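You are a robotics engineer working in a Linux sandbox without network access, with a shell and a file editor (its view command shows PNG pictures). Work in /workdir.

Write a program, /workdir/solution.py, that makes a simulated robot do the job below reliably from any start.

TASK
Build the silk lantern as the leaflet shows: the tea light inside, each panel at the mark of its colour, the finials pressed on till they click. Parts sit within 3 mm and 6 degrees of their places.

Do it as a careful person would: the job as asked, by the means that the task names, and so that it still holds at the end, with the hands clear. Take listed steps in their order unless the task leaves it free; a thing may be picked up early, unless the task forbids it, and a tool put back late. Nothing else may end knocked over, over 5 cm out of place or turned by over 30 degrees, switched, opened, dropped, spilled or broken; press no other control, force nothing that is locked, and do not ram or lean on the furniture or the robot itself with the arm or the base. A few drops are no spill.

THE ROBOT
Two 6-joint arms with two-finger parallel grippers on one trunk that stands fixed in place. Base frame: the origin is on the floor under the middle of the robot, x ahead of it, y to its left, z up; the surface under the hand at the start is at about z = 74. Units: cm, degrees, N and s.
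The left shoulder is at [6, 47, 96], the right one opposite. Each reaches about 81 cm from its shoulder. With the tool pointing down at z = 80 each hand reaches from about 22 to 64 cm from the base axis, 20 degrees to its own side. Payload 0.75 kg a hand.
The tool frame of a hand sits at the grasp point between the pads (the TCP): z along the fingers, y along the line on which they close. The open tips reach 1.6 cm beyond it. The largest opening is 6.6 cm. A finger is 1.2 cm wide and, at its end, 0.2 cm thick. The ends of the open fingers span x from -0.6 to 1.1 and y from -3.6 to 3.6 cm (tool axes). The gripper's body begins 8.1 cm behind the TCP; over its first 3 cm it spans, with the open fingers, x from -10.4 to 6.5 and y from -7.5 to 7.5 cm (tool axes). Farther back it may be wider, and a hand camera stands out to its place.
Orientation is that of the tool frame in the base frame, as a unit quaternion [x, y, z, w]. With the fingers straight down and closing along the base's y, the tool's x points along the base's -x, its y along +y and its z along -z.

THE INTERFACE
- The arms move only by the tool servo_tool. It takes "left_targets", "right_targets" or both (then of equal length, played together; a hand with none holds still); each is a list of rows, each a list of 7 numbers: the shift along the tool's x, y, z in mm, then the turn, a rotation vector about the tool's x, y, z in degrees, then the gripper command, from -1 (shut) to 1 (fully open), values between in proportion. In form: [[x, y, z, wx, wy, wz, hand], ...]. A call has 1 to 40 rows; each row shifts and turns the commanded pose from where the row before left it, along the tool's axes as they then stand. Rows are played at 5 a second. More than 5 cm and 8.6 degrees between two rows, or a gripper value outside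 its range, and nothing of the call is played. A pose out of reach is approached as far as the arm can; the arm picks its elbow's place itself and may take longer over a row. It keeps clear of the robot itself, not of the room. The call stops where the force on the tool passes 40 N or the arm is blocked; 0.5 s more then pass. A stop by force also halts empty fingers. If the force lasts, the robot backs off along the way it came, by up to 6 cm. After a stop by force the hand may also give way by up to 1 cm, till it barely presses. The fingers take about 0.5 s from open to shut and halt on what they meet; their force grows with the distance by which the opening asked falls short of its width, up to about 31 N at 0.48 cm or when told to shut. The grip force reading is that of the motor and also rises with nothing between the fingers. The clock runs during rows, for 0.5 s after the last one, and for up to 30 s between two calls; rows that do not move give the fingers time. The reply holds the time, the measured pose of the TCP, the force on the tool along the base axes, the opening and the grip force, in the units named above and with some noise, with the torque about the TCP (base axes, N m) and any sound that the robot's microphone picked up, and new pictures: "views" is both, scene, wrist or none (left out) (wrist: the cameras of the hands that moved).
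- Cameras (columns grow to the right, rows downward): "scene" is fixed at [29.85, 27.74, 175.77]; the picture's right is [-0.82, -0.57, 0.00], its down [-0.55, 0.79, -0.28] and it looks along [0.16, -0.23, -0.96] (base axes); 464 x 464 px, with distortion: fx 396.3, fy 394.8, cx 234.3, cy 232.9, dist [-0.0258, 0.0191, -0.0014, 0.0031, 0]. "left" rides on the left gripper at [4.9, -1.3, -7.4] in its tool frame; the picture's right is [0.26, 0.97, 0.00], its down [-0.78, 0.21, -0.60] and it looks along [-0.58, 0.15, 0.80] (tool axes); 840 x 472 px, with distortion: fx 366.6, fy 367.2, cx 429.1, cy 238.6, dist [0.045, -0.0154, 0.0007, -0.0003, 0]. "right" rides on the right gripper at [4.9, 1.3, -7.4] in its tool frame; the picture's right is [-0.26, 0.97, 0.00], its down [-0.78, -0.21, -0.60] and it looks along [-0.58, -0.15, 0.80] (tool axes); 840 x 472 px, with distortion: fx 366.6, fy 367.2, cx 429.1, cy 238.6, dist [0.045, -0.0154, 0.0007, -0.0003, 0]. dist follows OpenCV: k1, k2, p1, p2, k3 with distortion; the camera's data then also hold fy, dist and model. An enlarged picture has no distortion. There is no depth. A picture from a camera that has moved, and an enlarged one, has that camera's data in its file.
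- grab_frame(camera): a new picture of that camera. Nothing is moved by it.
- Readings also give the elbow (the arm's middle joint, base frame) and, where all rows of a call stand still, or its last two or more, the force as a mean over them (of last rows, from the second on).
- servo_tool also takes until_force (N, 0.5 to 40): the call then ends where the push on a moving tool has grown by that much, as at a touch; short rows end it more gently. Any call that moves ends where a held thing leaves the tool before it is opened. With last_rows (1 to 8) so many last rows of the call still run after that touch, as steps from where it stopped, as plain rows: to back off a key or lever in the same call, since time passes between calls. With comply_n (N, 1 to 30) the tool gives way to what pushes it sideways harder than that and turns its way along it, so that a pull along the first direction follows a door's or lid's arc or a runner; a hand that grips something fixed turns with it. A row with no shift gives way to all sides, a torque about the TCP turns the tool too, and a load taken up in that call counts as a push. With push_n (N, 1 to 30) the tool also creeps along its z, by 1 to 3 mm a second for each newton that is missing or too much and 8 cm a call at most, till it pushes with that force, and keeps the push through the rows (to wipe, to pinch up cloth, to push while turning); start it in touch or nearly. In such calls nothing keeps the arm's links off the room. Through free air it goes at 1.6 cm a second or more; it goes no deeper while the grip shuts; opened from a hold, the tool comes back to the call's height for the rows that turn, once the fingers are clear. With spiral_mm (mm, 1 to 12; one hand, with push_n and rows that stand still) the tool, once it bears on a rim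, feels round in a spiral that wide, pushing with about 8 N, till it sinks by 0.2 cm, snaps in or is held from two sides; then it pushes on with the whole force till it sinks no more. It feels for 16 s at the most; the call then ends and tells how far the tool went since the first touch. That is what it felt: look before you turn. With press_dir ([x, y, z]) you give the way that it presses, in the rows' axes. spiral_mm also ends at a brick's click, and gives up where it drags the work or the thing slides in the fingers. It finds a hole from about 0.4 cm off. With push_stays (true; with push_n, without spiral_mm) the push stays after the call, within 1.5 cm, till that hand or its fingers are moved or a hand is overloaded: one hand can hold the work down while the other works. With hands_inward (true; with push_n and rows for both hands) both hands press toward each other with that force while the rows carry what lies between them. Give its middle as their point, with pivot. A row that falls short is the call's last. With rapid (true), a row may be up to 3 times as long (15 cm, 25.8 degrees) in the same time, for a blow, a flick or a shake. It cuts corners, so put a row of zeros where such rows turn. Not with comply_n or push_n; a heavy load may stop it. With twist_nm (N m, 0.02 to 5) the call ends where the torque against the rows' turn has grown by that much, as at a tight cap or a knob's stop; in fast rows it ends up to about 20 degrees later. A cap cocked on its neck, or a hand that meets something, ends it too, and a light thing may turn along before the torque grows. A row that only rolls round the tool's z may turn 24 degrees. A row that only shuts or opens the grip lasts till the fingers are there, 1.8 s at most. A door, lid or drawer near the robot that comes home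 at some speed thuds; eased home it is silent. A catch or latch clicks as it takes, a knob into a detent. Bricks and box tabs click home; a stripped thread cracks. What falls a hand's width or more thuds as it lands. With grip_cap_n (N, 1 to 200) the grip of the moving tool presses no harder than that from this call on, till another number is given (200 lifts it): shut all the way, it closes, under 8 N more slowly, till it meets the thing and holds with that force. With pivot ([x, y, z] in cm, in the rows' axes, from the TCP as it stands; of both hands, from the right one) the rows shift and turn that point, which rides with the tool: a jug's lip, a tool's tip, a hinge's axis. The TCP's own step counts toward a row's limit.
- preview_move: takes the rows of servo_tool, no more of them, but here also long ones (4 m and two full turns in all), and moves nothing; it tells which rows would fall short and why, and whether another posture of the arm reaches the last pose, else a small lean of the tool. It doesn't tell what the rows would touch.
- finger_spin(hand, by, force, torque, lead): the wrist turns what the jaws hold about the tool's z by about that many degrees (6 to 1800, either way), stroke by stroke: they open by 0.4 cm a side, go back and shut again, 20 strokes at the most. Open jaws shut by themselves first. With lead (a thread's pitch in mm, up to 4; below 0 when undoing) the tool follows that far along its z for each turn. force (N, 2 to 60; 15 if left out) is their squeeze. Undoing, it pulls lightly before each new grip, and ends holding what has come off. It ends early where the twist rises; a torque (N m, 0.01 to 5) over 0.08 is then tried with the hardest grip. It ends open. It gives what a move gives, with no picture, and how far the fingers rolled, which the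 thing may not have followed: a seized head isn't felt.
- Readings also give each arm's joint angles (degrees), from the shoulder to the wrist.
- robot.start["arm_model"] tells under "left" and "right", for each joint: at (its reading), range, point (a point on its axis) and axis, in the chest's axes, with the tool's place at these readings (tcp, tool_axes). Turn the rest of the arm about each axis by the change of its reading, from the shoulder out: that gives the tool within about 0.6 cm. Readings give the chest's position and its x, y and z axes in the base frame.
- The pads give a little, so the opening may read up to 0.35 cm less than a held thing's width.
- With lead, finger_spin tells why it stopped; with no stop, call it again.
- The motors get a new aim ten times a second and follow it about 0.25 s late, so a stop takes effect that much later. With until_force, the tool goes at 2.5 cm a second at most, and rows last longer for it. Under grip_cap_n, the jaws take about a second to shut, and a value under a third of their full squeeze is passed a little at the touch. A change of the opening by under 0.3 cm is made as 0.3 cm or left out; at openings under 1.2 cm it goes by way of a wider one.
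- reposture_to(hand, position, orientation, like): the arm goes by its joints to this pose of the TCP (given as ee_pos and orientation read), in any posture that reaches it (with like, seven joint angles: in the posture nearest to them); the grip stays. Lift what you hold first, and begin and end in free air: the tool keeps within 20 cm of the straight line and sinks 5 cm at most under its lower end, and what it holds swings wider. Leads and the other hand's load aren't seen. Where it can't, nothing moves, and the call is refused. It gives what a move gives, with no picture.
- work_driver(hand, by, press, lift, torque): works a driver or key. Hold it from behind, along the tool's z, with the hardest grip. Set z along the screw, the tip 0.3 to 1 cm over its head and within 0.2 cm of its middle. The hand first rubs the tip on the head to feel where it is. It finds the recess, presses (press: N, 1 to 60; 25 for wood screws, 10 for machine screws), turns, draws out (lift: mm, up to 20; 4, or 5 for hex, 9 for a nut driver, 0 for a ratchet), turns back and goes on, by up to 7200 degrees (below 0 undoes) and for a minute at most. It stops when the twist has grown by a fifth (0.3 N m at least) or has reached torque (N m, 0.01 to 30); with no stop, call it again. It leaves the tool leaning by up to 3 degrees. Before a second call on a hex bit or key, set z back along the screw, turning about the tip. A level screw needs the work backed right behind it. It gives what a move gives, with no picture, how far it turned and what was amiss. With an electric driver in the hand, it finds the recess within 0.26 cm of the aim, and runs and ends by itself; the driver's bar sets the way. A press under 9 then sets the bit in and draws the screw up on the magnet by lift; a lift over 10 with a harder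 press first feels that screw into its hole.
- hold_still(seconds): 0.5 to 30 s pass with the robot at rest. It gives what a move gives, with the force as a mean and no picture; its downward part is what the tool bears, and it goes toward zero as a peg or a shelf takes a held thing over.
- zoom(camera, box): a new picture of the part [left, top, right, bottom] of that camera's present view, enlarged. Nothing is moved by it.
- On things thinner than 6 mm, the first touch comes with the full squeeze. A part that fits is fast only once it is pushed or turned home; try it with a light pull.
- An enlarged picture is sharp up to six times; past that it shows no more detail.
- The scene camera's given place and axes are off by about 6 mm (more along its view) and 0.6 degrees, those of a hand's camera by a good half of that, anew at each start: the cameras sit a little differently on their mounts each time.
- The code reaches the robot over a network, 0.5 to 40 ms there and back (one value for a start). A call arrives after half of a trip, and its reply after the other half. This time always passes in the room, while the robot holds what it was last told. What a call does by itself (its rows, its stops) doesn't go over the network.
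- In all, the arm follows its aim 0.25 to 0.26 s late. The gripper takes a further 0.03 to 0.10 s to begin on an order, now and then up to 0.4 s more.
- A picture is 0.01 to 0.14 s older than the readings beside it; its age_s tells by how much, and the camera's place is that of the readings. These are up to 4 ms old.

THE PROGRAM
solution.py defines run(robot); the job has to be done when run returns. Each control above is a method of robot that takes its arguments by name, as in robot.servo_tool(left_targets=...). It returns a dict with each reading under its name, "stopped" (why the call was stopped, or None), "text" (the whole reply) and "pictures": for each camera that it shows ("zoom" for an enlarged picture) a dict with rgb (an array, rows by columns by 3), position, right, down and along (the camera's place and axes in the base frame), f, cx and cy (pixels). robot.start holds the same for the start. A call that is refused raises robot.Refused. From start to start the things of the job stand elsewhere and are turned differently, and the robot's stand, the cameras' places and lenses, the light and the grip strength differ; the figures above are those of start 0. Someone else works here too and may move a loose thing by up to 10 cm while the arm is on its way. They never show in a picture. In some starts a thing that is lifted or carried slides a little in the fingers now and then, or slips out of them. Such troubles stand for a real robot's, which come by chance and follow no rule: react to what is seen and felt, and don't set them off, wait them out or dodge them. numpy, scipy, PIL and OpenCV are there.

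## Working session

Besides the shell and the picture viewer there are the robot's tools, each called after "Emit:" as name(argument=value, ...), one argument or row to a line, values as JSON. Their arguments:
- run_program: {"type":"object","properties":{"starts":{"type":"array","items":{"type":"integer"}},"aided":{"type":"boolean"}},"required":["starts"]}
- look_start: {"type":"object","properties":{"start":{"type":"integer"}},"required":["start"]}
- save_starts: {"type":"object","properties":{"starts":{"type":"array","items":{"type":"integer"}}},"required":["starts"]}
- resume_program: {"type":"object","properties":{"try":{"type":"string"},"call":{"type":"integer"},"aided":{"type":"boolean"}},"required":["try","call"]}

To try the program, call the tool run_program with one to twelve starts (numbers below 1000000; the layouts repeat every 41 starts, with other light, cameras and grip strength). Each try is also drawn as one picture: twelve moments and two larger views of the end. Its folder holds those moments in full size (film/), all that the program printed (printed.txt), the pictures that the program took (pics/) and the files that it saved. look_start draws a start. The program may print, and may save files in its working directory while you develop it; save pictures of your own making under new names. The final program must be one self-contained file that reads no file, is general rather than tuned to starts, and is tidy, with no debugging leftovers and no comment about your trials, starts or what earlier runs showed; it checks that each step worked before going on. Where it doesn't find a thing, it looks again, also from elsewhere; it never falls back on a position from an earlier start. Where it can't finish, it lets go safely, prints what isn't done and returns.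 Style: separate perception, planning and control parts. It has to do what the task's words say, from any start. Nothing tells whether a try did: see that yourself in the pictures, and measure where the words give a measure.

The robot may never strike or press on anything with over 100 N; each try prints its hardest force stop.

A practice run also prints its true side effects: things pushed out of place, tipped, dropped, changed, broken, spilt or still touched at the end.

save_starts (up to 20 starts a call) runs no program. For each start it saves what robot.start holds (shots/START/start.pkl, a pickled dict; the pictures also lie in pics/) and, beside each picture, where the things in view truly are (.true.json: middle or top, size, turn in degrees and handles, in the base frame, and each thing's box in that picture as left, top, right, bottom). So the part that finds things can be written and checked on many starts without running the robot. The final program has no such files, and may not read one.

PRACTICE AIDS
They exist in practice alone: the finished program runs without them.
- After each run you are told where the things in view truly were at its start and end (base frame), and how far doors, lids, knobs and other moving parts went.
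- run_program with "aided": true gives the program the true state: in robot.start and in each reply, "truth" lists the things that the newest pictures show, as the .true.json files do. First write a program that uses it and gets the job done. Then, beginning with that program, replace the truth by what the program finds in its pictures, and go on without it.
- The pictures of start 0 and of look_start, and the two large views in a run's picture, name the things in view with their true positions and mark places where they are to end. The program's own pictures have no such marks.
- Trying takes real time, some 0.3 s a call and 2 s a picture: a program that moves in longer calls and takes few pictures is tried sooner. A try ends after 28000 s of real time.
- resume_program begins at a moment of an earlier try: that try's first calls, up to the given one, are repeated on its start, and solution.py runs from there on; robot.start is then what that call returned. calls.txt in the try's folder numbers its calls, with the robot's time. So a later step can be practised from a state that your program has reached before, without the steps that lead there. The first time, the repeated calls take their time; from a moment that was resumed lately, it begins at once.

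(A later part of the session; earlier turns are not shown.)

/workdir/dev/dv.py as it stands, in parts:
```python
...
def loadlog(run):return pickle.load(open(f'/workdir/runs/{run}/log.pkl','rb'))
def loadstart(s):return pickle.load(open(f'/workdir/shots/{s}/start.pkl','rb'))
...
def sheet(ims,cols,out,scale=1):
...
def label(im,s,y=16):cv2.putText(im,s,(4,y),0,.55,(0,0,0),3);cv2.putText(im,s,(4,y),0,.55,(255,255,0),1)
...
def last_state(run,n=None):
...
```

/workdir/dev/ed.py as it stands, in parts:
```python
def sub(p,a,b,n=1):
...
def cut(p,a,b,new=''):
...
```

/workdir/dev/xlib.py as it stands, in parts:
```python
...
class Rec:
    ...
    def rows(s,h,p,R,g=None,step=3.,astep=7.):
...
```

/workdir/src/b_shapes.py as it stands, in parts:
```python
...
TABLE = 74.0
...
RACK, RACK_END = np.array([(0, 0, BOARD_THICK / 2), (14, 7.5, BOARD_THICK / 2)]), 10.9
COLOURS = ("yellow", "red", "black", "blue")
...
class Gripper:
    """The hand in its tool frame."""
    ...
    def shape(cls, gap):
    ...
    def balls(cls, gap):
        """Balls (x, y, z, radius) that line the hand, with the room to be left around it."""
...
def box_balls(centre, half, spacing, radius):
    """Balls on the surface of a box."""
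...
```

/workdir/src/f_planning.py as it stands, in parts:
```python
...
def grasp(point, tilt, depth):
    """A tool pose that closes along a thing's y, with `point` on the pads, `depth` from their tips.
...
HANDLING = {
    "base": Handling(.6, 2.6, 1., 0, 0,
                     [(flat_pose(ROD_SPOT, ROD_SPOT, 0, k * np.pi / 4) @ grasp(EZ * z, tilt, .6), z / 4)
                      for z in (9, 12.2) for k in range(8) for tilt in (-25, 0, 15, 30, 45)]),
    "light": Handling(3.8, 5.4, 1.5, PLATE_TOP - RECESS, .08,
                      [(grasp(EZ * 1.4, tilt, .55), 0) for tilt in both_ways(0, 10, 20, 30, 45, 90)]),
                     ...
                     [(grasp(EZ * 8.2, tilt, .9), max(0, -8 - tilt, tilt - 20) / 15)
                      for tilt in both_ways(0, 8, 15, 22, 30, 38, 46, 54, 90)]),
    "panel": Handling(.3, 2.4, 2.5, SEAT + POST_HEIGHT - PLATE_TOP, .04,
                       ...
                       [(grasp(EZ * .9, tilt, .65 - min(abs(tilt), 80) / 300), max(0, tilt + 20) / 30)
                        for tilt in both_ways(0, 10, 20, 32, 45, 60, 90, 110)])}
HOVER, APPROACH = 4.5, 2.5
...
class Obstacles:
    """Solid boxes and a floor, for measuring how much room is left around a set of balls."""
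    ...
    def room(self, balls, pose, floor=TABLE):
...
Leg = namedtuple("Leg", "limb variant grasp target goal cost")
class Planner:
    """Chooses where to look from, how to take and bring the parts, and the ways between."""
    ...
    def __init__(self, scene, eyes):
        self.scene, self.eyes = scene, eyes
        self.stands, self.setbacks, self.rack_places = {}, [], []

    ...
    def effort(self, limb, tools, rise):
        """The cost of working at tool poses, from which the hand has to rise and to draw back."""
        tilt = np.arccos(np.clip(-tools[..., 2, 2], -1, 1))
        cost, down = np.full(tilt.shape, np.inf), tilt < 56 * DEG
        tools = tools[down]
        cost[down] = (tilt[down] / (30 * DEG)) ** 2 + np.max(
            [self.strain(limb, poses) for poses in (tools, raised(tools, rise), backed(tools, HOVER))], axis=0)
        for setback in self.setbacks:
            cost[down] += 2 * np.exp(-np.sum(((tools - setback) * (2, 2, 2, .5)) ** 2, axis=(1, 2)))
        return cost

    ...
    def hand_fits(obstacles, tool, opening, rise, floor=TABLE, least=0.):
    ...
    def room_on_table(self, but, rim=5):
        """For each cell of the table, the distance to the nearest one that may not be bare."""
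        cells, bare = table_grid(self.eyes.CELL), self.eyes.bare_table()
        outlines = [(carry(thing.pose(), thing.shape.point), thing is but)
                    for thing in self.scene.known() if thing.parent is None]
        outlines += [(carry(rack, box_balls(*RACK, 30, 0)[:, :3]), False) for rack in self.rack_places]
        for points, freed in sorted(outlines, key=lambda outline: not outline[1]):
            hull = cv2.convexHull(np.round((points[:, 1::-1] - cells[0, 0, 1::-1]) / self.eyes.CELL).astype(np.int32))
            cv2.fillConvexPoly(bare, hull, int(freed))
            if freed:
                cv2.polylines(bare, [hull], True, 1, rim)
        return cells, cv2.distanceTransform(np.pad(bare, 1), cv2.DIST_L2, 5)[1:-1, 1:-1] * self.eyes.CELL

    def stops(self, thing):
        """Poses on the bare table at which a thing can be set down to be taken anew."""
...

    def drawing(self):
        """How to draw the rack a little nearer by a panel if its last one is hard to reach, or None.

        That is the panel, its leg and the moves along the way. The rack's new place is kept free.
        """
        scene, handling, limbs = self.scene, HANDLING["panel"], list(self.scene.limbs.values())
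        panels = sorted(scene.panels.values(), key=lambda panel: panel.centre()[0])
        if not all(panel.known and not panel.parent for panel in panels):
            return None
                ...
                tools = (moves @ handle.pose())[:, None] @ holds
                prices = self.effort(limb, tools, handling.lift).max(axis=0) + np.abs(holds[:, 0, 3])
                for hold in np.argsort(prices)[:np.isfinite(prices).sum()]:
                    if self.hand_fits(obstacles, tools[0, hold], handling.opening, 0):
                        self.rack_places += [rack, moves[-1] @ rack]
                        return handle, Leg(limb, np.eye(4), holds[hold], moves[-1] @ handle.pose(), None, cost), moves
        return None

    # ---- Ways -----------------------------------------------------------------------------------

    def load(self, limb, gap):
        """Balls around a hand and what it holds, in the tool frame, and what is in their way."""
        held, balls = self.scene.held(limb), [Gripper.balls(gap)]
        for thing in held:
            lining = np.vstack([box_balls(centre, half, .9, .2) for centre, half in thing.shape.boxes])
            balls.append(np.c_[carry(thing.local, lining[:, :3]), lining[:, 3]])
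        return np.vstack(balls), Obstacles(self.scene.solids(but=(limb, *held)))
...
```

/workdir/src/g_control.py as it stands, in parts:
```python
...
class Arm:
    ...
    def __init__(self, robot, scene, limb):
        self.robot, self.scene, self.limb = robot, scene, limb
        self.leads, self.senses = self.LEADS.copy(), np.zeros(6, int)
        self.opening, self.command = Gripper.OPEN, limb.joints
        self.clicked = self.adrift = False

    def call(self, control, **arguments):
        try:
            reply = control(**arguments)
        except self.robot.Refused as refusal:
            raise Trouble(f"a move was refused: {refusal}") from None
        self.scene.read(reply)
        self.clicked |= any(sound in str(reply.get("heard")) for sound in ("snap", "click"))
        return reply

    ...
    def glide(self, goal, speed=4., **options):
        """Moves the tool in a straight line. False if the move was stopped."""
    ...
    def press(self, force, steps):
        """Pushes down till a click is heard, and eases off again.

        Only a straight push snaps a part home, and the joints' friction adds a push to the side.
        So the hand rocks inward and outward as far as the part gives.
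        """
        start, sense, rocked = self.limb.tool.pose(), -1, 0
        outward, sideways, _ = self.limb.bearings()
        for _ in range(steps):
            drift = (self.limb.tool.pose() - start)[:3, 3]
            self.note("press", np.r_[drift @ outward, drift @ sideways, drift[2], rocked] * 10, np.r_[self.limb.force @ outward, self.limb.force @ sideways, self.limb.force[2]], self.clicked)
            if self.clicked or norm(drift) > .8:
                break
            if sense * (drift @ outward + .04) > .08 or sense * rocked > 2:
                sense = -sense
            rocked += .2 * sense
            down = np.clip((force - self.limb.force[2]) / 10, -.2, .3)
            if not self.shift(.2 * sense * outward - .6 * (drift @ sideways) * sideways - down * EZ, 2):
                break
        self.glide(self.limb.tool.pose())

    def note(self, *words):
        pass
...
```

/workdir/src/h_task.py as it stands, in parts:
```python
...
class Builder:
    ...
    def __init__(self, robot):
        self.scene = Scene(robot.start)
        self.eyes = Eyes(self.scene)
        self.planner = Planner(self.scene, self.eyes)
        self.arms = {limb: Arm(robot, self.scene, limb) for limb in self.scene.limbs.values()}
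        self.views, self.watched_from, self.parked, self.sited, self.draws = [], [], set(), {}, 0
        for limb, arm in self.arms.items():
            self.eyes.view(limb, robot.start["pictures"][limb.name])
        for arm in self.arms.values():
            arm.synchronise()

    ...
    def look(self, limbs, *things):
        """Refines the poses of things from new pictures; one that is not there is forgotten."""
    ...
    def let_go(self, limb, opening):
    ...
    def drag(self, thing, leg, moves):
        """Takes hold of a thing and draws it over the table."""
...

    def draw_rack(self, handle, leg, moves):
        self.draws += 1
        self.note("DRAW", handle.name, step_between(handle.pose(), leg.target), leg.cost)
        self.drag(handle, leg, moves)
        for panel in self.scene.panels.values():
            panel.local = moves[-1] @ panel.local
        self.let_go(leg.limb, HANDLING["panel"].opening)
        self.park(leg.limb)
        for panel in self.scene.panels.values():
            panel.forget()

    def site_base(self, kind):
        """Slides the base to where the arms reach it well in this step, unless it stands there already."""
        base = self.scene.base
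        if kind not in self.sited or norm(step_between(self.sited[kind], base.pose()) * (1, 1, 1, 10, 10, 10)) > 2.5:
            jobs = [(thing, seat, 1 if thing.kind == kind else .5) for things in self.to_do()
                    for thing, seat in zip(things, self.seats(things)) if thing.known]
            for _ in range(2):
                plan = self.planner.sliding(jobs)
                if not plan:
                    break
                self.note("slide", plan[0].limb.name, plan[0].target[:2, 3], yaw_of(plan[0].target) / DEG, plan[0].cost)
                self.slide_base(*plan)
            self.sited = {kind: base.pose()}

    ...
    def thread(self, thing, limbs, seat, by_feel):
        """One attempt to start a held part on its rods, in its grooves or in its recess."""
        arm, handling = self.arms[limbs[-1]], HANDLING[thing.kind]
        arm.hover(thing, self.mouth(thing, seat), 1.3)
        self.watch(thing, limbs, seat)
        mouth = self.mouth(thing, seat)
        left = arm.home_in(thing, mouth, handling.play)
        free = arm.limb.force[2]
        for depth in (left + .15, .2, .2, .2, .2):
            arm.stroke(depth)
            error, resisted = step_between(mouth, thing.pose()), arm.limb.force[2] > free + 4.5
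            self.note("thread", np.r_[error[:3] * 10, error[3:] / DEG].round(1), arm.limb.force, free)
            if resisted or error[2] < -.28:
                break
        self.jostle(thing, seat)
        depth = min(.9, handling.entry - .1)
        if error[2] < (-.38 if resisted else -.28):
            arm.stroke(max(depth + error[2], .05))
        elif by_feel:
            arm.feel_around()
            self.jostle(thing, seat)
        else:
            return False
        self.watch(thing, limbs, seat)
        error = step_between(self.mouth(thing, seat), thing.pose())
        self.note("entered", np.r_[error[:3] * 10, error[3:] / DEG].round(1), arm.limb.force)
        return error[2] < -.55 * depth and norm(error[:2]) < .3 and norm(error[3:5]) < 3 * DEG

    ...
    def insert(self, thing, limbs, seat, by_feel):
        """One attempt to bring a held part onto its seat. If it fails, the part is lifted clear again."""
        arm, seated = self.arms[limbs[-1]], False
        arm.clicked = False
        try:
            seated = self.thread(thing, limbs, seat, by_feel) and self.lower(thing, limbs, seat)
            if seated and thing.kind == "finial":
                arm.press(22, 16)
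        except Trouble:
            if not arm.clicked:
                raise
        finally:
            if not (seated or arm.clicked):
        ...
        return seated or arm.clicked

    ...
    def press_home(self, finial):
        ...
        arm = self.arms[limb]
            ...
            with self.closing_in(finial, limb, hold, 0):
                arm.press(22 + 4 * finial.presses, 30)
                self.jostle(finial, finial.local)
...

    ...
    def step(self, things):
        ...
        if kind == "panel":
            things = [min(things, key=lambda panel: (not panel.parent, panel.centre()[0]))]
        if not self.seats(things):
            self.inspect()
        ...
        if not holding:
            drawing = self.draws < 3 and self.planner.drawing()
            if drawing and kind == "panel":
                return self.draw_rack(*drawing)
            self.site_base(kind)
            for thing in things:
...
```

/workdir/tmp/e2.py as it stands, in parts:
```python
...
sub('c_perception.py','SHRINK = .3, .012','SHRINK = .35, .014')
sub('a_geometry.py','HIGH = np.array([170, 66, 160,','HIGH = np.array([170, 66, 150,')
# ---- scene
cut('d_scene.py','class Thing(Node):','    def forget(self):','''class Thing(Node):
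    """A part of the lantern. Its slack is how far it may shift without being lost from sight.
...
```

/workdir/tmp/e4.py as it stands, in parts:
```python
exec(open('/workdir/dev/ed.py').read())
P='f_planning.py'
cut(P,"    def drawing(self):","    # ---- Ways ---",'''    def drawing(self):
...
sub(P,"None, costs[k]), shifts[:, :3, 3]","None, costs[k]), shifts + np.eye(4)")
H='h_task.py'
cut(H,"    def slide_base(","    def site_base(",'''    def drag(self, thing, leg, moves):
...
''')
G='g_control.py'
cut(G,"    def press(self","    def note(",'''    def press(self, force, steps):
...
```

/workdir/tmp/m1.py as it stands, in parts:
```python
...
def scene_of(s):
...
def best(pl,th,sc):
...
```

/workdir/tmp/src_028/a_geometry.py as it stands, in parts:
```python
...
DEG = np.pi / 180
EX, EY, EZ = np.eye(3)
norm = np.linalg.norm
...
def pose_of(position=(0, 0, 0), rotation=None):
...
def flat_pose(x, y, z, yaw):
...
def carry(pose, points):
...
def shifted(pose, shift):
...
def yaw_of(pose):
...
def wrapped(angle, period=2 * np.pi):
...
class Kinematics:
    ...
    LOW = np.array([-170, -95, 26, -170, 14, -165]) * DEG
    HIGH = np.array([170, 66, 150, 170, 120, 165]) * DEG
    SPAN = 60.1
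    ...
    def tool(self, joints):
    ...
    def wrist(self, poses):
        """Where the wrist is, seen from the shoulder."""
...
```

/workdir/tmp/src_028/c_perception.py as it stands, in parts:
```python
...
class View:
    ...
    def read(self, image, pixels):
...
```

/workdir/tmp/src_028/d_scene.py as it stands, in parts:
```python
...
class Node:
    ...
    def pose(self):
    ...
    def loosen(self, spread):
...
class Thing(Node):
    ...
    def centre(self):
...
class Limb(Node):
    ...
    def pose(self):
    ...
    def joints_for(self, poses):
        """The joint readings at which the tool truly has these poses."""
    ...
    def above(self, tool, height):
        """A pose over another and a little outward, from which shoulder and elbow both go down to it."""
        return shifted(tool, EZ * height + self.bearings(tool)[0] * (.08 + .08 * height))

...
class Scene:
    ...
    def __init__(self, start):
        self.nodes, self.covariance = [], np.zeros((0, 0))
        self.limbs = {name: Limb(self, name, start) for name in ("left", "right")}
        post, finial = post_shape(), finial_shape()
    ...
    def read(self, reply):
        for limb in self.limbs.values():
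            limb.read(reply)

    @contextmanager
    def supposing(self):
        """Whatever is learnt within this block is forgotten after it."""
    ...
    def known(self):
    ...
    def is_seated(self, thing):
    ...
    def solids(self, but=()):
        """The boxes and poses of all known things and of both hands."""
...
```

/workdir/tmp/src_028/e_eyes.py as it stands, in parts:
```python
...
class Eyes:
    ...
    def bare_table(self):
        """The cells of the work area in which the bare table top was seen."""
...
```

```bash
cd /workdir; cat > tmp/m5.py <<'E'
exec(open('/workdir/dev/dv.py').read())
def plot(b,but=None,marks=()):
    pl=b.planner;bare=b.eyes.bare_table();cells,room=pl.room_on_table(but or b.scene.base)
    im=np.dstack([bare*120,(room>0)*120+(room>1.4)*100,bare*0]).astype(np.uint8);im=cv2.resize(im,None,fx=4,fy=4,interpolation=0)
    px=lambda p:np.round((np.asarray(p)[...,1::-1]-cells[0,0,1::-1])*8).astype(np.int32)
    for t in b.scene.known():cv2.polylines(im,[cv2.convexHull(px(carry(t.pose(),t.shape.point)))],True,(0,0,255),1)
    for r in pl.rack_places:cv2.polylines(im,[cv2.convexHull(px(carry(r,box_balls(*RACK,30,0)[:,:3])))],True,(255,255,255),1)
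    im=np.ascontiguousarray(im[::-1,::-1])
    for x in range(20,72,10):label(im,str(x),int(im.shape[0]-(x-18)*8))
    return im
if __name__=='__main__':
    sheet([plot(last_state(r,n)) for r,n in (('029_start5039',1),('029_start5038',-1))],1,'/workdir/tmp/a.png')
E
python tmp/m5.py
```

```text
(no output)
```

View /workdir/tmp/a.png

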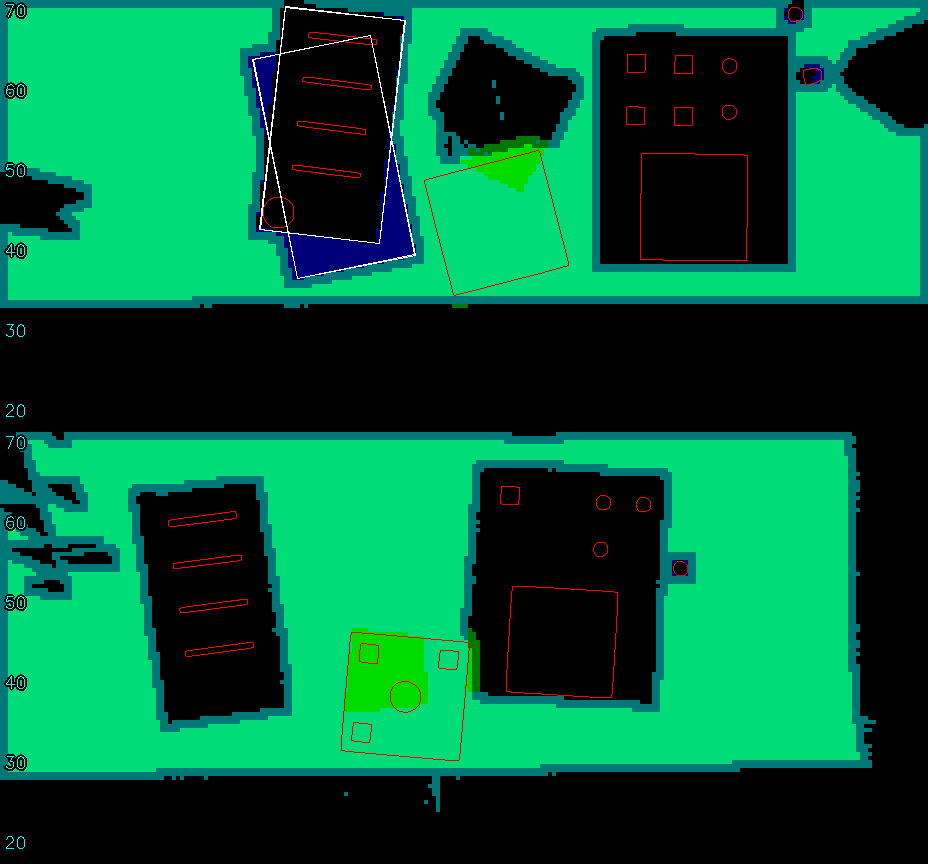

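```bash
cd /workdir; cat > tmp/m6.py <<'E'
exec(open('/workdir/dev/dv.py').read())
b=last_state('029_start5038');sc,pl=b.scene,b.planner
th=[f for f in sc.posts if not sc.is_seated(f)][0];print(th.centre(),yaw_of(th.pose())/DEG,sc.limbs['right'].offsets/DEG)
h=HANDLING[th.kind];g=np.array([a for a,_ in h.grasps]);tools=(th.pose()@th.shape.symmetries)[:,None]@g
l=sc.limbs['right'];c=pl.effort(l,tools,h.lift);ob=Obstacles(sc.solids(but=(th,*sc.limbs.values())))
floor=(carry(th.pose(),th.shape.point)[:,2]).min();print('floor',floor)
for v,k in list(zip(*np.unravel_index(np.argsort(c,axis=None),c.shape)))[:5]:
    t=tools[v,k];print(v,'grasp tilt %.0f'%(np.arctan2(-g[k][0,2],-g[k][2,2])/DEG),'c %.1f'%c[v,k],'z',t[:3,2],'spare %.1f'%(60.1-norm(l.kinematics.wrist(t))),l.joints_for(t)/DEG,pl.hand_fits(ob,t,h.opening,h.lift,floor),'room %.2f'%ob.room(Gripper.balls(h.opening),t,floor))
for tilt in (38,46,54,60,66,72):
  for v in range(4):
    for sg in(1,-1):
      t=th.pose()@th.shape.symmetries[v]@grasp(EZ*8.2,sg*tilt,.9);j=l.joints_for(t)
      if np.isfinite(j).all():print(sg*tilt,v,(j/DEG).round(),'spare %.1f'%(60.1-norm(l.kinematics.wrist(t))),pl.hand_fits(ob,t,h.opening,h.lift,floor))
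print(len(pl.stops(th)),np.array(pl.stops(th))[::3,:2,3])
E
python tmp/m6.py
```

```text
[63.985 -5.823 79.485] -3.8085109553507963 [ 2.184  0.328 -0.378 -3.341 -3.373  0.797]
floor 74.73404262801134
0 grasp tilt -90 c inf z [ 0.998 -0.066 -0.   ] spare 2.1 [  46.577   74.56    44.868 -106.982   61.412  124.362] False room 0.17
0 grasp tilt -54 c inf z [ 0.807 -0.053 -0.588] spare 0.9 [ 43.369  67.165  35.488 -49.725  53.551  74.144] True room 3.00
0 grasp tilt -46 c inf z [ 0.718 -0.047 -0.695] spare -0.3 [ 42.007  74.944  15.59  -34.307  64.398  57.417] True room 3.00
0 grasp tilt -38 c inf z [ 0.614 -0.04  -0.788] spare -1.9 [40.51   nan   nan   nan   nan   nan] True room 3.00
0 grasp tilt -30 c inf z [ 0.499 -0.032 -0.866] spare -3.7 [38.929    nan    nan    nan    nan    nan] True room 3.00
-46 0 [ 42.  75.  16. -34.  64.  57.] spare -0.3 True
46 2 [  42.   70.   26.  -37.   60. -118.] spare -0.1 True
-54 0 [ 43.  67.  35. -50.  54.  74.] spare 0.9 True
54 2 [  44.   66.   39.  -52.   52. -103.] spare 1.1 True
-60 0 [ 44.  66.  41. -61.  51.  85.] spare 1.7 True
60 2 [ 44.  66.  44. -63.  50. -92.] spare 1.8 True
-66 0 [ 45.  66.  45. -73.  50.  96.] spare 2.2 True
66 2 [ 45.  66.  47. -75.  50. -81.] spare 2.3 True
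-72 0 [ 46.  67.  47. -83.  52. 106.] spare 2.5 True
72 2 [ 46.  67.  48. -85.  52. -72.] spare 2.5 False
42 [[ 49.  -28. ]
 [ 35.  -10. ]
 [ 51.5 -35. ]
 [ 43.5  18.5]
 [ 52.5 -42. ]
 [ 52.   43. ]
 [ 50.5  20. ]
 [ 34.5 -17. ]
 [ 57.5 -31. ]
 [ 36.5  19. ]
 [ 58.5 -38. ]
 [ 41.5 -27.5]
 [ 44.5 -34. ]
 [ 59.  -45. ]]
```

```bash
cd /workdir; python - <<'E'
exec(open('/workdir/dev/dv.py').read())
m=loadstart(0)['arm_model']['right']
print({k:(v if not isinstance(v,(list,dict)) else '..') for k,v in m.items()} if isinstance(m,dict) else '')
print(str(m)[:1300])
import glob
mx=0
for f in sorted(glob.glob('runs/02[89]*/log.pkl')):
    L=pickle.load(open(f,'rb'));J=np.array([[r[h+'_joint angles'] for h in('left','right')] for _,_,r in L]);print(f[5:20],J[:,:,1].max(0),J[:,:,3].min(0))
E
```

```text
{'at': '..', 'range': '..', 'point': '..', 'axis': '..', 'slides': '..', 'tcp': '..', 'tool_axes': '..'}
{'at': [51.96, 17.52, 0.0, 80.28, 0.05, 82.83, 51.91], 'range': [[-175.0, 175.0], [-104.0, 70.0], [0.0, 0.0], [2.0, 178.0], [-175.0, 175.0], [-105.0, 126.0], [-175.0, 175.0]], 'point': [[6.0, -47.0, -4.8], [6.0, -47.0, 0.0], [6.0, -47.0, 0.0], [15.06, -35.41, 26.82], [27.27, -19.81, 24.1], [33.38, -12.0, 22.74], [33.3, -12.09, 12.27]], 'axis': [[0.0, 0.0, 1.0], [-0.7876, 0.6162, 0.0], [0.0, 0.0, 0.0], [-0.7876, 0.6162, 0.0], [0.6105, 0.7803, -0.1358], [-0.7875, 0.6163, 0.0009], [-0.0075, -0.0081, -0.9999]], 'slides': [False, False, False, False, False, False, False], 'tcp': [33.24, -12.17, 2.77], 'tool_axes': [[-1.0, 0.0001, 0.0067], [0.0, 1.0, -0.0081], [-0.0067, -0.0081, -0.9999]]}
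028_start12/log [42.2 50.4] [51.4 49.6]
028_start15/log [48.1 65.5] [34.8 44.1]
028_start2/log. [50.5 58.4] [40.9 37.4]
028_start24/log [52.4 62.2] [33.8 33.3]
028_start34/log [59.4 59.3] [31.3 38.9]
028_start36/log [50.4 61.2] [51.1 32.8]
028_start5/log. [56.4 58. ] [40.1 37.6]
028_start6/log. [47.  57.1] [45.2 43.7]
028_start7/log. [61.3 62.8] [25.9 45.2]
029_start5004/l [52.6 59.5] [41.8 38.3]
029_start5008/l [50.6 58.8] [36.3 39.3]
029_start5009/l [48.  28.5] [51.5 75.2]
029_start5014/l [59.7 58.6] [23.3 36.7]
029_start5026/l [55.4 59.5] [36.5 41.9]
029_start5035/l [57.4 58. ] [33.  42.8]
029_start5036/l [49.  45.2] [50.5 54.1]
029_start5038/l [53.3 63.4] [49.6 28.4]
029_start5039/l [55.9 42.6] [46.3 51.2]
```

```bash
cd /workdir; python - <<'E'
exec(open('/workdir/dev/dv.py').read())
L=loadlog('029_start5035')
for n in range(109,123):
    name,kw,r=L[n];rows=np.array(kw.get('left_targets',[[0]*7]))
    print(n,name[:5],rows[:,:3].sum(0).round(1),rows[-1,6].round(2),r['left_ee_pos'],r['left_wrist_force'],r['left_finger_gap'],r['left_joint angles'],list(r['pictures']))
print(L[119][2]['stopped'])
E
ls runs/029_start5035/fit_01[12]*; python dev/sh.py 029_start5035 2 0.7 112-123
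```

```text
109 servo [-0.   0.1  2. ] -1.0 [37.0, -1.33, 77.89] [-0.2, -1.4, 2.7] 3.6 [57.9, 56.7, 0.0, 52.1, -1.8, 69.3, 144.9] []
110 servo [-0.   0.1  2. ] -1.0 [37.02, -1.33, 77.75] [0.9, -1.6, 2.2] 3.6 [57.9, 56.7, 0.0, 52.3, -1.8, 69.0, 144.9] []
111 servo [-0.   0.1  2. ] -1.0 [36.94, -1.26, 77.48] [-3.1, 4.6, 4.4] 3.6 [57.9, 57.0, 0.0, 52.3, -1.8, 68.9, 144.9] []
112 servo [-0.   0.   0.5] -1.0 [36.94, -1.27, 77.48] [-3.9, 4.8, 4.1] 3.6 [57.9, 57.0, 0.0, 52.3, -1.8, 68.9, 144.9] []
113 servo [0. 0. 0.] -1.0 [36.95, -1.27, 77.48] [-2.8, 4.3, 5.1] 3.6 [57.9, 57.0, 0.0, 52.3, -1.8, 68.9, 144.9] ['left']
114 servo [-0.   0.1  2. ] -1.0 [36.99, -1.31, 77.47] [-1.2, 0.4, 7.4] 3.6 [57.9, 57.0, 0.0, 52.3, -1.8, 68.7, 144.9] []
115 servo [-0.   0.1  2. ] -1.0 [37.0, -1.33, 77.47] [-3.1, 6.5, 7.8] 3.6 [57.9, 57.0, 0.0, 52.3, -1.8, 68.7, 144.9] []
116 servo [-0.   0.1  2. ] -1.0 [37.02, -1.34, 77.46] [-7.3, 11.8, 9.7] 3.6 [57.9, 57.0, 0.0, 52.3, -1.8, 68.6, 144.9] []
117 servo [-0.   0.1  2. ] -1.0 [37.03, -1.34, 77.46] [-8.7, 13.6, 12.7] 3.6 [57.9, 57.1, 0.0, 52.2, -1.8, 68.6, 144.9] []
118 servo [0. 0. 0.] -1.0 [37.04, -1.34, 77.45] [-8.6, 14.5, 12.9] 3.6 [57.9, 57.1, 0.0, 52.2, -1.8, 68.6, 144.9] ['left']
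119 servo [0. 0. 0.] 0.64 [37.18, -1.28, 77.19] [-0.5, 2.4, 4.1] 5.01 [57.7, 57.4, 0.0, 52.0, -1.8, 68.6, 145.0] []
120 repos [0 0 0] 0 [37.17, -1.28, 77.19] [-0.8, 0.2, 7.6] 5.01 [57.8, 57.4, 0.0, 52.0, -1.9, 68.6, 145.1] []
121 servo [ 10.7 -11.  -79.4] 0.64 [37.25, -1.39, 81.7] [2.1, -1.8, -3.0] 5.4 [57.8, 53.5, 0.0, 50.7, -1.9, 73.3, 145.0] []
122 servo [0. 0. 0.] 0.64 [37.26, -1.4, 81.74] [1.3, -2.0, -2.9] 5.4 [57.8, 53.5, 0.0, 50.7, -1.9, 73.3, 145.0] ['left']
stopped in row 1 (left hand): the force on the tool passed its limit at 40 N (the readings are from after the stop); the commanded pose is now the measured one
runs/029_start5035/fit_0113.jpg
runs/029_start5035/fit_0118.jpg
runs/029_start5035/fit_0122.jpg
runs/029_start5035/fit_0125.jpg
runs/029_start5035/fit_0127.jpg
```

View /workdir/tmp/a.png

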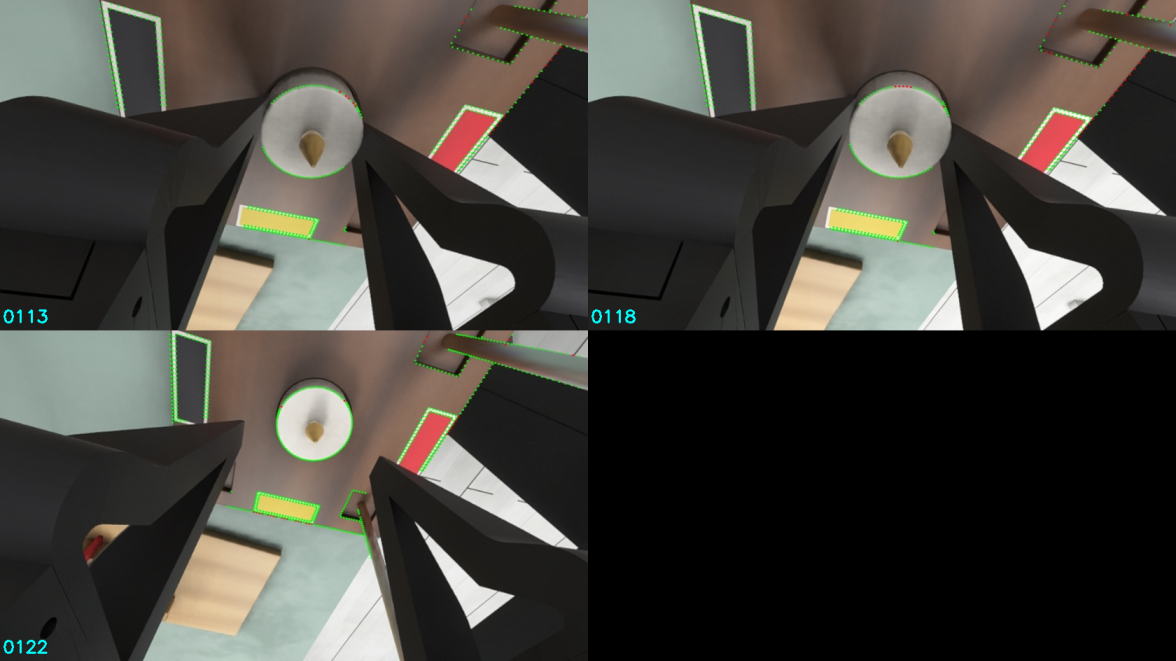

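```bash
cd /workdir; cat > tmp/e5.py <<'E'
exec(open('/workdir/dev/ed.py').read())
P='f_planning.py'
cut(P,"    def drawing(self):","    # ---- Ways ---",'''    def racked(self):
        """The panels in the rack from near to far, the direction of their row, and how far it has been drawn."""
        panels = sorted((panel for panel in self.scene.panels.values() if panel.known and not panel.parent),
                        key=lambda panel: panel.centre()[0])
        if not panels:
            return [], EX, 0
        heading = wrapped(yaw_of(panels[0].pose()) + np.pi / 2, np.pi)
        row = np.array([np.cos(heading), np.sin(heading), 0])
        drawn = [(self.homes.setdefault(panel, panel.centre()) - panel.centre()) @ row for panel in panels]
        return panels, row, drawn[0]

    def drawing(self):
        """How to move the rack by its first panel, as that panel, its leg and the moves on the way, or None.

        The rack is drawn nearer if its last panel is hard to reach, and pushed back before the first one leaves it.
        """
        scene, handling, limbs = self.scene, HANDLING["panel"], list(self.scene.limbs.values())
        panels, row, drawn = self.racked()
        if not panels:
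            return None
        first, last = panels[0], panels[-1]
        limb = min(limbs, key=lambda each: norm(each.kinematics.shoulder - last.centre()))
        holds = (last.shape.symmetries[:, None] @ np.array([hold for hold, _ in handling.grasps])).reshape(-1, 4, 4)
        if first is last:
            shifts = np.arange(drawn, 2, -.5)
        else:
            costs = {shift: self.effort(limb, shifted(last.pose(), shift * row) @ holds, handling.lift).min() - shift / 5
                     for shift in np.arange(0, min(drawn - 9.5, -.1), -1)}
            shifts = [shift for shift in sorted(costs, key=costs.get) if costs[0] > max(2.6, costs[shift] + .5)]
        rack = flat_pose(*(self.homes[last] - (RACK_END + drawn) * row)[:2], TABLE, np.arctan2(row[1], row[0]))
        lining, obstacles = box_balls(*RACK, 1., 0), Obstacles(scene.solids(but=(first, *limbs)))
        around = Obstacles(scene.solids(but=(*panels, scene.light, *limbs)))
        for shift in shifts:
            moves = np.array([pose_of(part * shift * row) for part in np.linspace(0, 1, 9)])
            rooms = [around.room(lining, move @ rack, 0) for move in moves]
            tools = (moves @ first.pose())[:, None] @ holds
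            prices = self.effort(limb, tools, handling.lift).max(axis=0) + np.abs(holds[:, 0, 3])
            for hold in np.argsort(prices)[:np.isfinite(prices).sum() * (shift > 0 or min(rooms) > min(.8, rooms[0] - .3))]:
                if self.hand_fits(obstacles, tools[0, hold], handling.opening, 0):
                    self.lane += [moves[-1] @ rack] * (shift < 0)
                    return first, Leg(limb, np.eye(4), holds[hold], moves[-1] @ first.pose(), None, 0), moves
        return None

''')
sub(P,"self.stands, self.setbacks, self.rack_places = {}, [], []","self.stands, self.setbacks, self.homes, self.lane = {}, [], {}, []")
sub(P,"for rack in self.rack_places]","for rack in self.lane]")
sub(P,"38, 46, 54, 90)","38, 46, 54, 62, 90)")
sub(P,"32, 45, 60, 90, 110)","32, 45, 65, 90, 110)")
sub(P,"tilt < 56 * DEG","tilt < 63.5 * DEG")
sub('a_geometry.py',"[170, 66, 150,","[170, 68.5, 150,")
S='d_scene.py'
sub(S,"(.08 + .08 * height))","(.08 + .08 * min(height, 2.5)))")
sub(S,"        self.nodes, self.covariance = [], np.zeros((0, 0))\n","        self.nodes, self.covariance, self.clicked = [], np.zeros((0, 0)), False\n")
sub(S,'''            limb.read(reply)

''','''            limb.read(reply)
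        self.clicked |= any(sound in str(reply.get("heard")) for sound in ("snap", "click"))

''')
G='g_control.py'
sub(G,'''        self.clicked |= any(sound in str(reply.get("heard")) for sound in ("snap", "click"))\n''','')
sub(G,"self.clicked = self.adrift = False","self.adrift = False")
sub(G,"self.clicked","self.scene.clicked",0)
sub(G,"            if sense * (drift @ outward + .04) > .08 or sense * rocked > 2:","            if sense * (drift @ outward + .04) > .08 or sense * rocked > 1.5 or -sense * self.limb.force @ outward > 17:")
sub(G,'''                break
        self.glide(self.limb.tool.pose())
''','''                break
        self.ease_off()

    def ease_off(self):
        self.glide(self.limb.tool.pose())
''')
H='h_task.py'
sub(H,"arm.clicked","self.scene.clicked",0)
sub(H,"arm.press(22 + 4 * finial.presses, 30)","arm.press(22 + 2 * finial.presses, 30)")
sub(H,'''            if seated and thing.kind == "finial":
                arm.press(22, 16)
''','''            if seated and thing.kind == "finial":
                arm.press(22, 16)
            elif seated:
                arm.ease_off()
''')
sub(H,"norm(error[3:5]) < 3 * DEG","norm(error[3:5]) < max(3 * DEG, .27 / thing.shape.radius)")
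cut(H,"    def draw_rack(","    def site_base(",'''    def move_rack(self, handle, leg, moves):
        panels = self.planner.racked()[0]
        self.rack_moves += 1
        self.note("DRAW", handle.name, moves[-1][:3, 3])
        self.drag(handle, leg, moves)
        for panel in panels:
            panel.local = moves[-1] @ panel.local
            panel.loosen(panel.slack)
        self.let_go(leg.limb, HANDLING["panel"].opening)
        self.look([leg.limb], *panels)

''')
sub(H,"self.sited, self.draws =","self.sited, self.rack_moves =")
sub(H,'''            drawing = self.draws < 3 and self.planner.drawing()
            if drawing and kind == "panel":
                return self.draw_rack(*drawing)
''','''            drawing = self.rack_moves < 6 and self.planner.drawing()
            if drawing and kind == "panel":
                return self.move_rack(*drawing)
''')
sub(H,'''            things = [min(things, key=lambda panel: (not panel.parent, panel.centre()[0]))]
''','''            racked, _, drawn = self.planner.racked()
            things = [panel for panel in things if panel.parent][:1] or [racked[-1 if drawn > 2 else 0]]
''')
E
python tmp/e5.py; bash dev/mk.sh; cat > tmp/m4.py <<'E'
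__name__='x';exec(open('/workdir/tmp/m1.py').read())
for s in range(41):
    sc,extra=scene_of(s);pl=Planner(sc,None);t=time.time();r=pl.drawing()
    if r:
        h,leg,way=r;print(s,h.name,'tilt %.0f'%(np.arcsin(leg.grasp[0,2])/DEG),leg.grasp[:3,3],way[-1][:3,3],'%.1fs'%(time.time()-t))
        for p in sc.panels.values():p.local=way[-1]@p.local
        print('   ',[np.round(best(pl,p,sc),1).tolist() for p in sc.panels.values()],pl.drawing(),pl.racked()[2])
        for c in COLOURS[1:]:sc.panels[c].known=False
        r=pl.drawing();print('   back',r and r[2][-1][:3,3])
    elif s in(7,33,34,37):print(s,'none')
E
python tmp/m4.py
```

```text
Traceback (most recent call last):
  File "/workdir/tmp/m4.py", line 3, in <module>
    sc,extra=scene_of(s);pl=Planner(sc,None);t=time.time();r=pl.drawing()
                                                             ~~~~~~~~~~^^
  File "/workdir/src/f_planning.py", line 338, in drawing
    self.lane += [moves[-1] @ rack] * (shift < 0)
                 ~~~~~~~~~~~~~~~~~~~^~~~~~~~~~~~~
TypeError: can't multiply sequence by non-int of type 'numpy.bool'
```

```bash
cd /workdir; cat > tmp/e6.py <<'E'
exec(open('/workdir/dev/ed.py').read())
P='f_planning.py'
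cut(P,"        if first is last:","    # ---- Ways ---",'''        end = max(self.homes.values(), key=lambda home: home @ row)
        rack = flat_pose(*(end - (RACK_END + drawn) * row)[:2], TABLE, np.arctan2(row[1], row[0]))
        if first is last:
            shifts = np.arange(drawn, 2, -.5)
        else:
            around, lining = Obstacles(scene.solids(but=(*panels, scene.light, *limbs))), box_balls(*RACK, 1., 0)
            least_room, costs = min(.8, around.room(lining, rack, 0) - .3), {}
            for shift in np.arange(0, min(drawn - 9.5, -.1), -1):
                if around.room(lining, shifted(rack, shift * row), 0) < least_room:
                    break
                costs[shift] = self.effort(limb, shifted(last.pose(), shift * row) @ holds, handling.lift).min() - shift / 5
            shifts = [shift for shift in sorted(costs, key=costs.get) if costs[0] > max(2.6, costs[shift] + .5)]
        obstacles = Obstacles(scene.solids(but=(first, *limbs)))
        for shift in shifts:
            moves = np.array([pose_of(part * shift * row) for part in np.linspace(0, 1, 9)])
            tools = (moves @ first.pose())[:, None] @ holds
            prices = self.effort(limb, tools, handling.lift).max(axis=0) + np.abs(holds[:, 0, 3])
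            for hold in np.argsort(prices)[:np.isfinite(prices).sum()]:
                if self.hand_fits(obstacles, tools[0, hold], handling.opening, 0):
                    self.lane.append(moves[-1] @ rack)
                    return first, Leg(limb, np.eye(4), holds[hold], moves[-1] @ first.pose(), None, prices[hold]), moves
        return None

''')
E
python tmp/e6.py; bash dev/mk.sh; python tmp/m4.py; python tmp/m1.py | grep -E "c[0-9i]" | cut -c1-110; python -c "
for l in (7,33,34,36,37,27,38,9,4,30):print(l,[s for s in range(5041,5082) if s%41==l],end=' ')"
```

```text
7 yellow panel tilt 10 [0.148 0.    9.189] [-4.973  0.523 -0.   ] 0.0s
    [[0.0, 0.0, 16.0], [0.0, 0.0, 12.6], [0.0, 0.0, 7.6], [0.3, 10.0, 3.6]] None 5.0000000000000036
   back [ 4.973 -0.523  0.   ]
33 yellow panel tilt 10 [0.148 0.    9.189] [-5.942  0.835 -0.   ] 0.0s
    [[0.0, 0.0, 15.8], [0.0, 0.0, 11.8], [0.0, 0.0, 6.9], [0.3, 10.0, 3.1]] None 5.999999999999997
   back [ 5.942 -0.835  0.   ]
34 yellow panel tilt -10 [-0.148  0.     9.189] [-2.954  0.521 -0.   ] 0.0s
    [[0.0, 0.0, 16.9], [0.0, 0.0, 13.1], [0.0, 0.0, 7.7], [0.4, 10.0, 2.9]] None 2.999999999999999
   back [ 2.954 -0.521  0.   ]
37 yellow panel tilt 10 [0.148 0.    9.189] [-8.912  1.253 -0.   ] 0.0s
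    [[0.0, 0.0, 15.1], [0.0, 0.0, 10.2], [0.0, 0.0, 5.3], [0.8, 20.0, 2.4]] None 9.0
   back [ 8.912 -1.253  0.   ]
7 blue(62,20 y-96 d63) c3.6 t40 sp0.9 [('light', [37.2, 27.3], 37, 80.0, 25)]
27 post(62,-9 y-101 d68) c3.0 t46 sp2.0 [('light', [34.7, 36.9], 30, 99.0, 15)]
33 blue(62,16 y-98 d64) cinf t0 sp0.0 [('finial', [61.4, -41.3], 56, -158.0, 90)]
34 blue(62,24 y-100 d61) c3.9 t40 sp0.8 [('light', [35.2, 20.7], 39, -127.0, 20)]
36 post(63,-7 y-94 d70) c4.4 t46 sp0.7 
37 black(61,16 y-98 d63) c4.4 t40 sp0.5; blue(67,15 y-98 d69) cinf t0 sp0.0 
38 post(61,-7 y-96 d68) c3.0 t46 sp2.0 
7 [5050] 33 [5076] 34 [5077] 36 [5079] 37 [5080] 27 [5070] 38 [5081] 9 [5052] 4 [5047] 30 [5073] 
```

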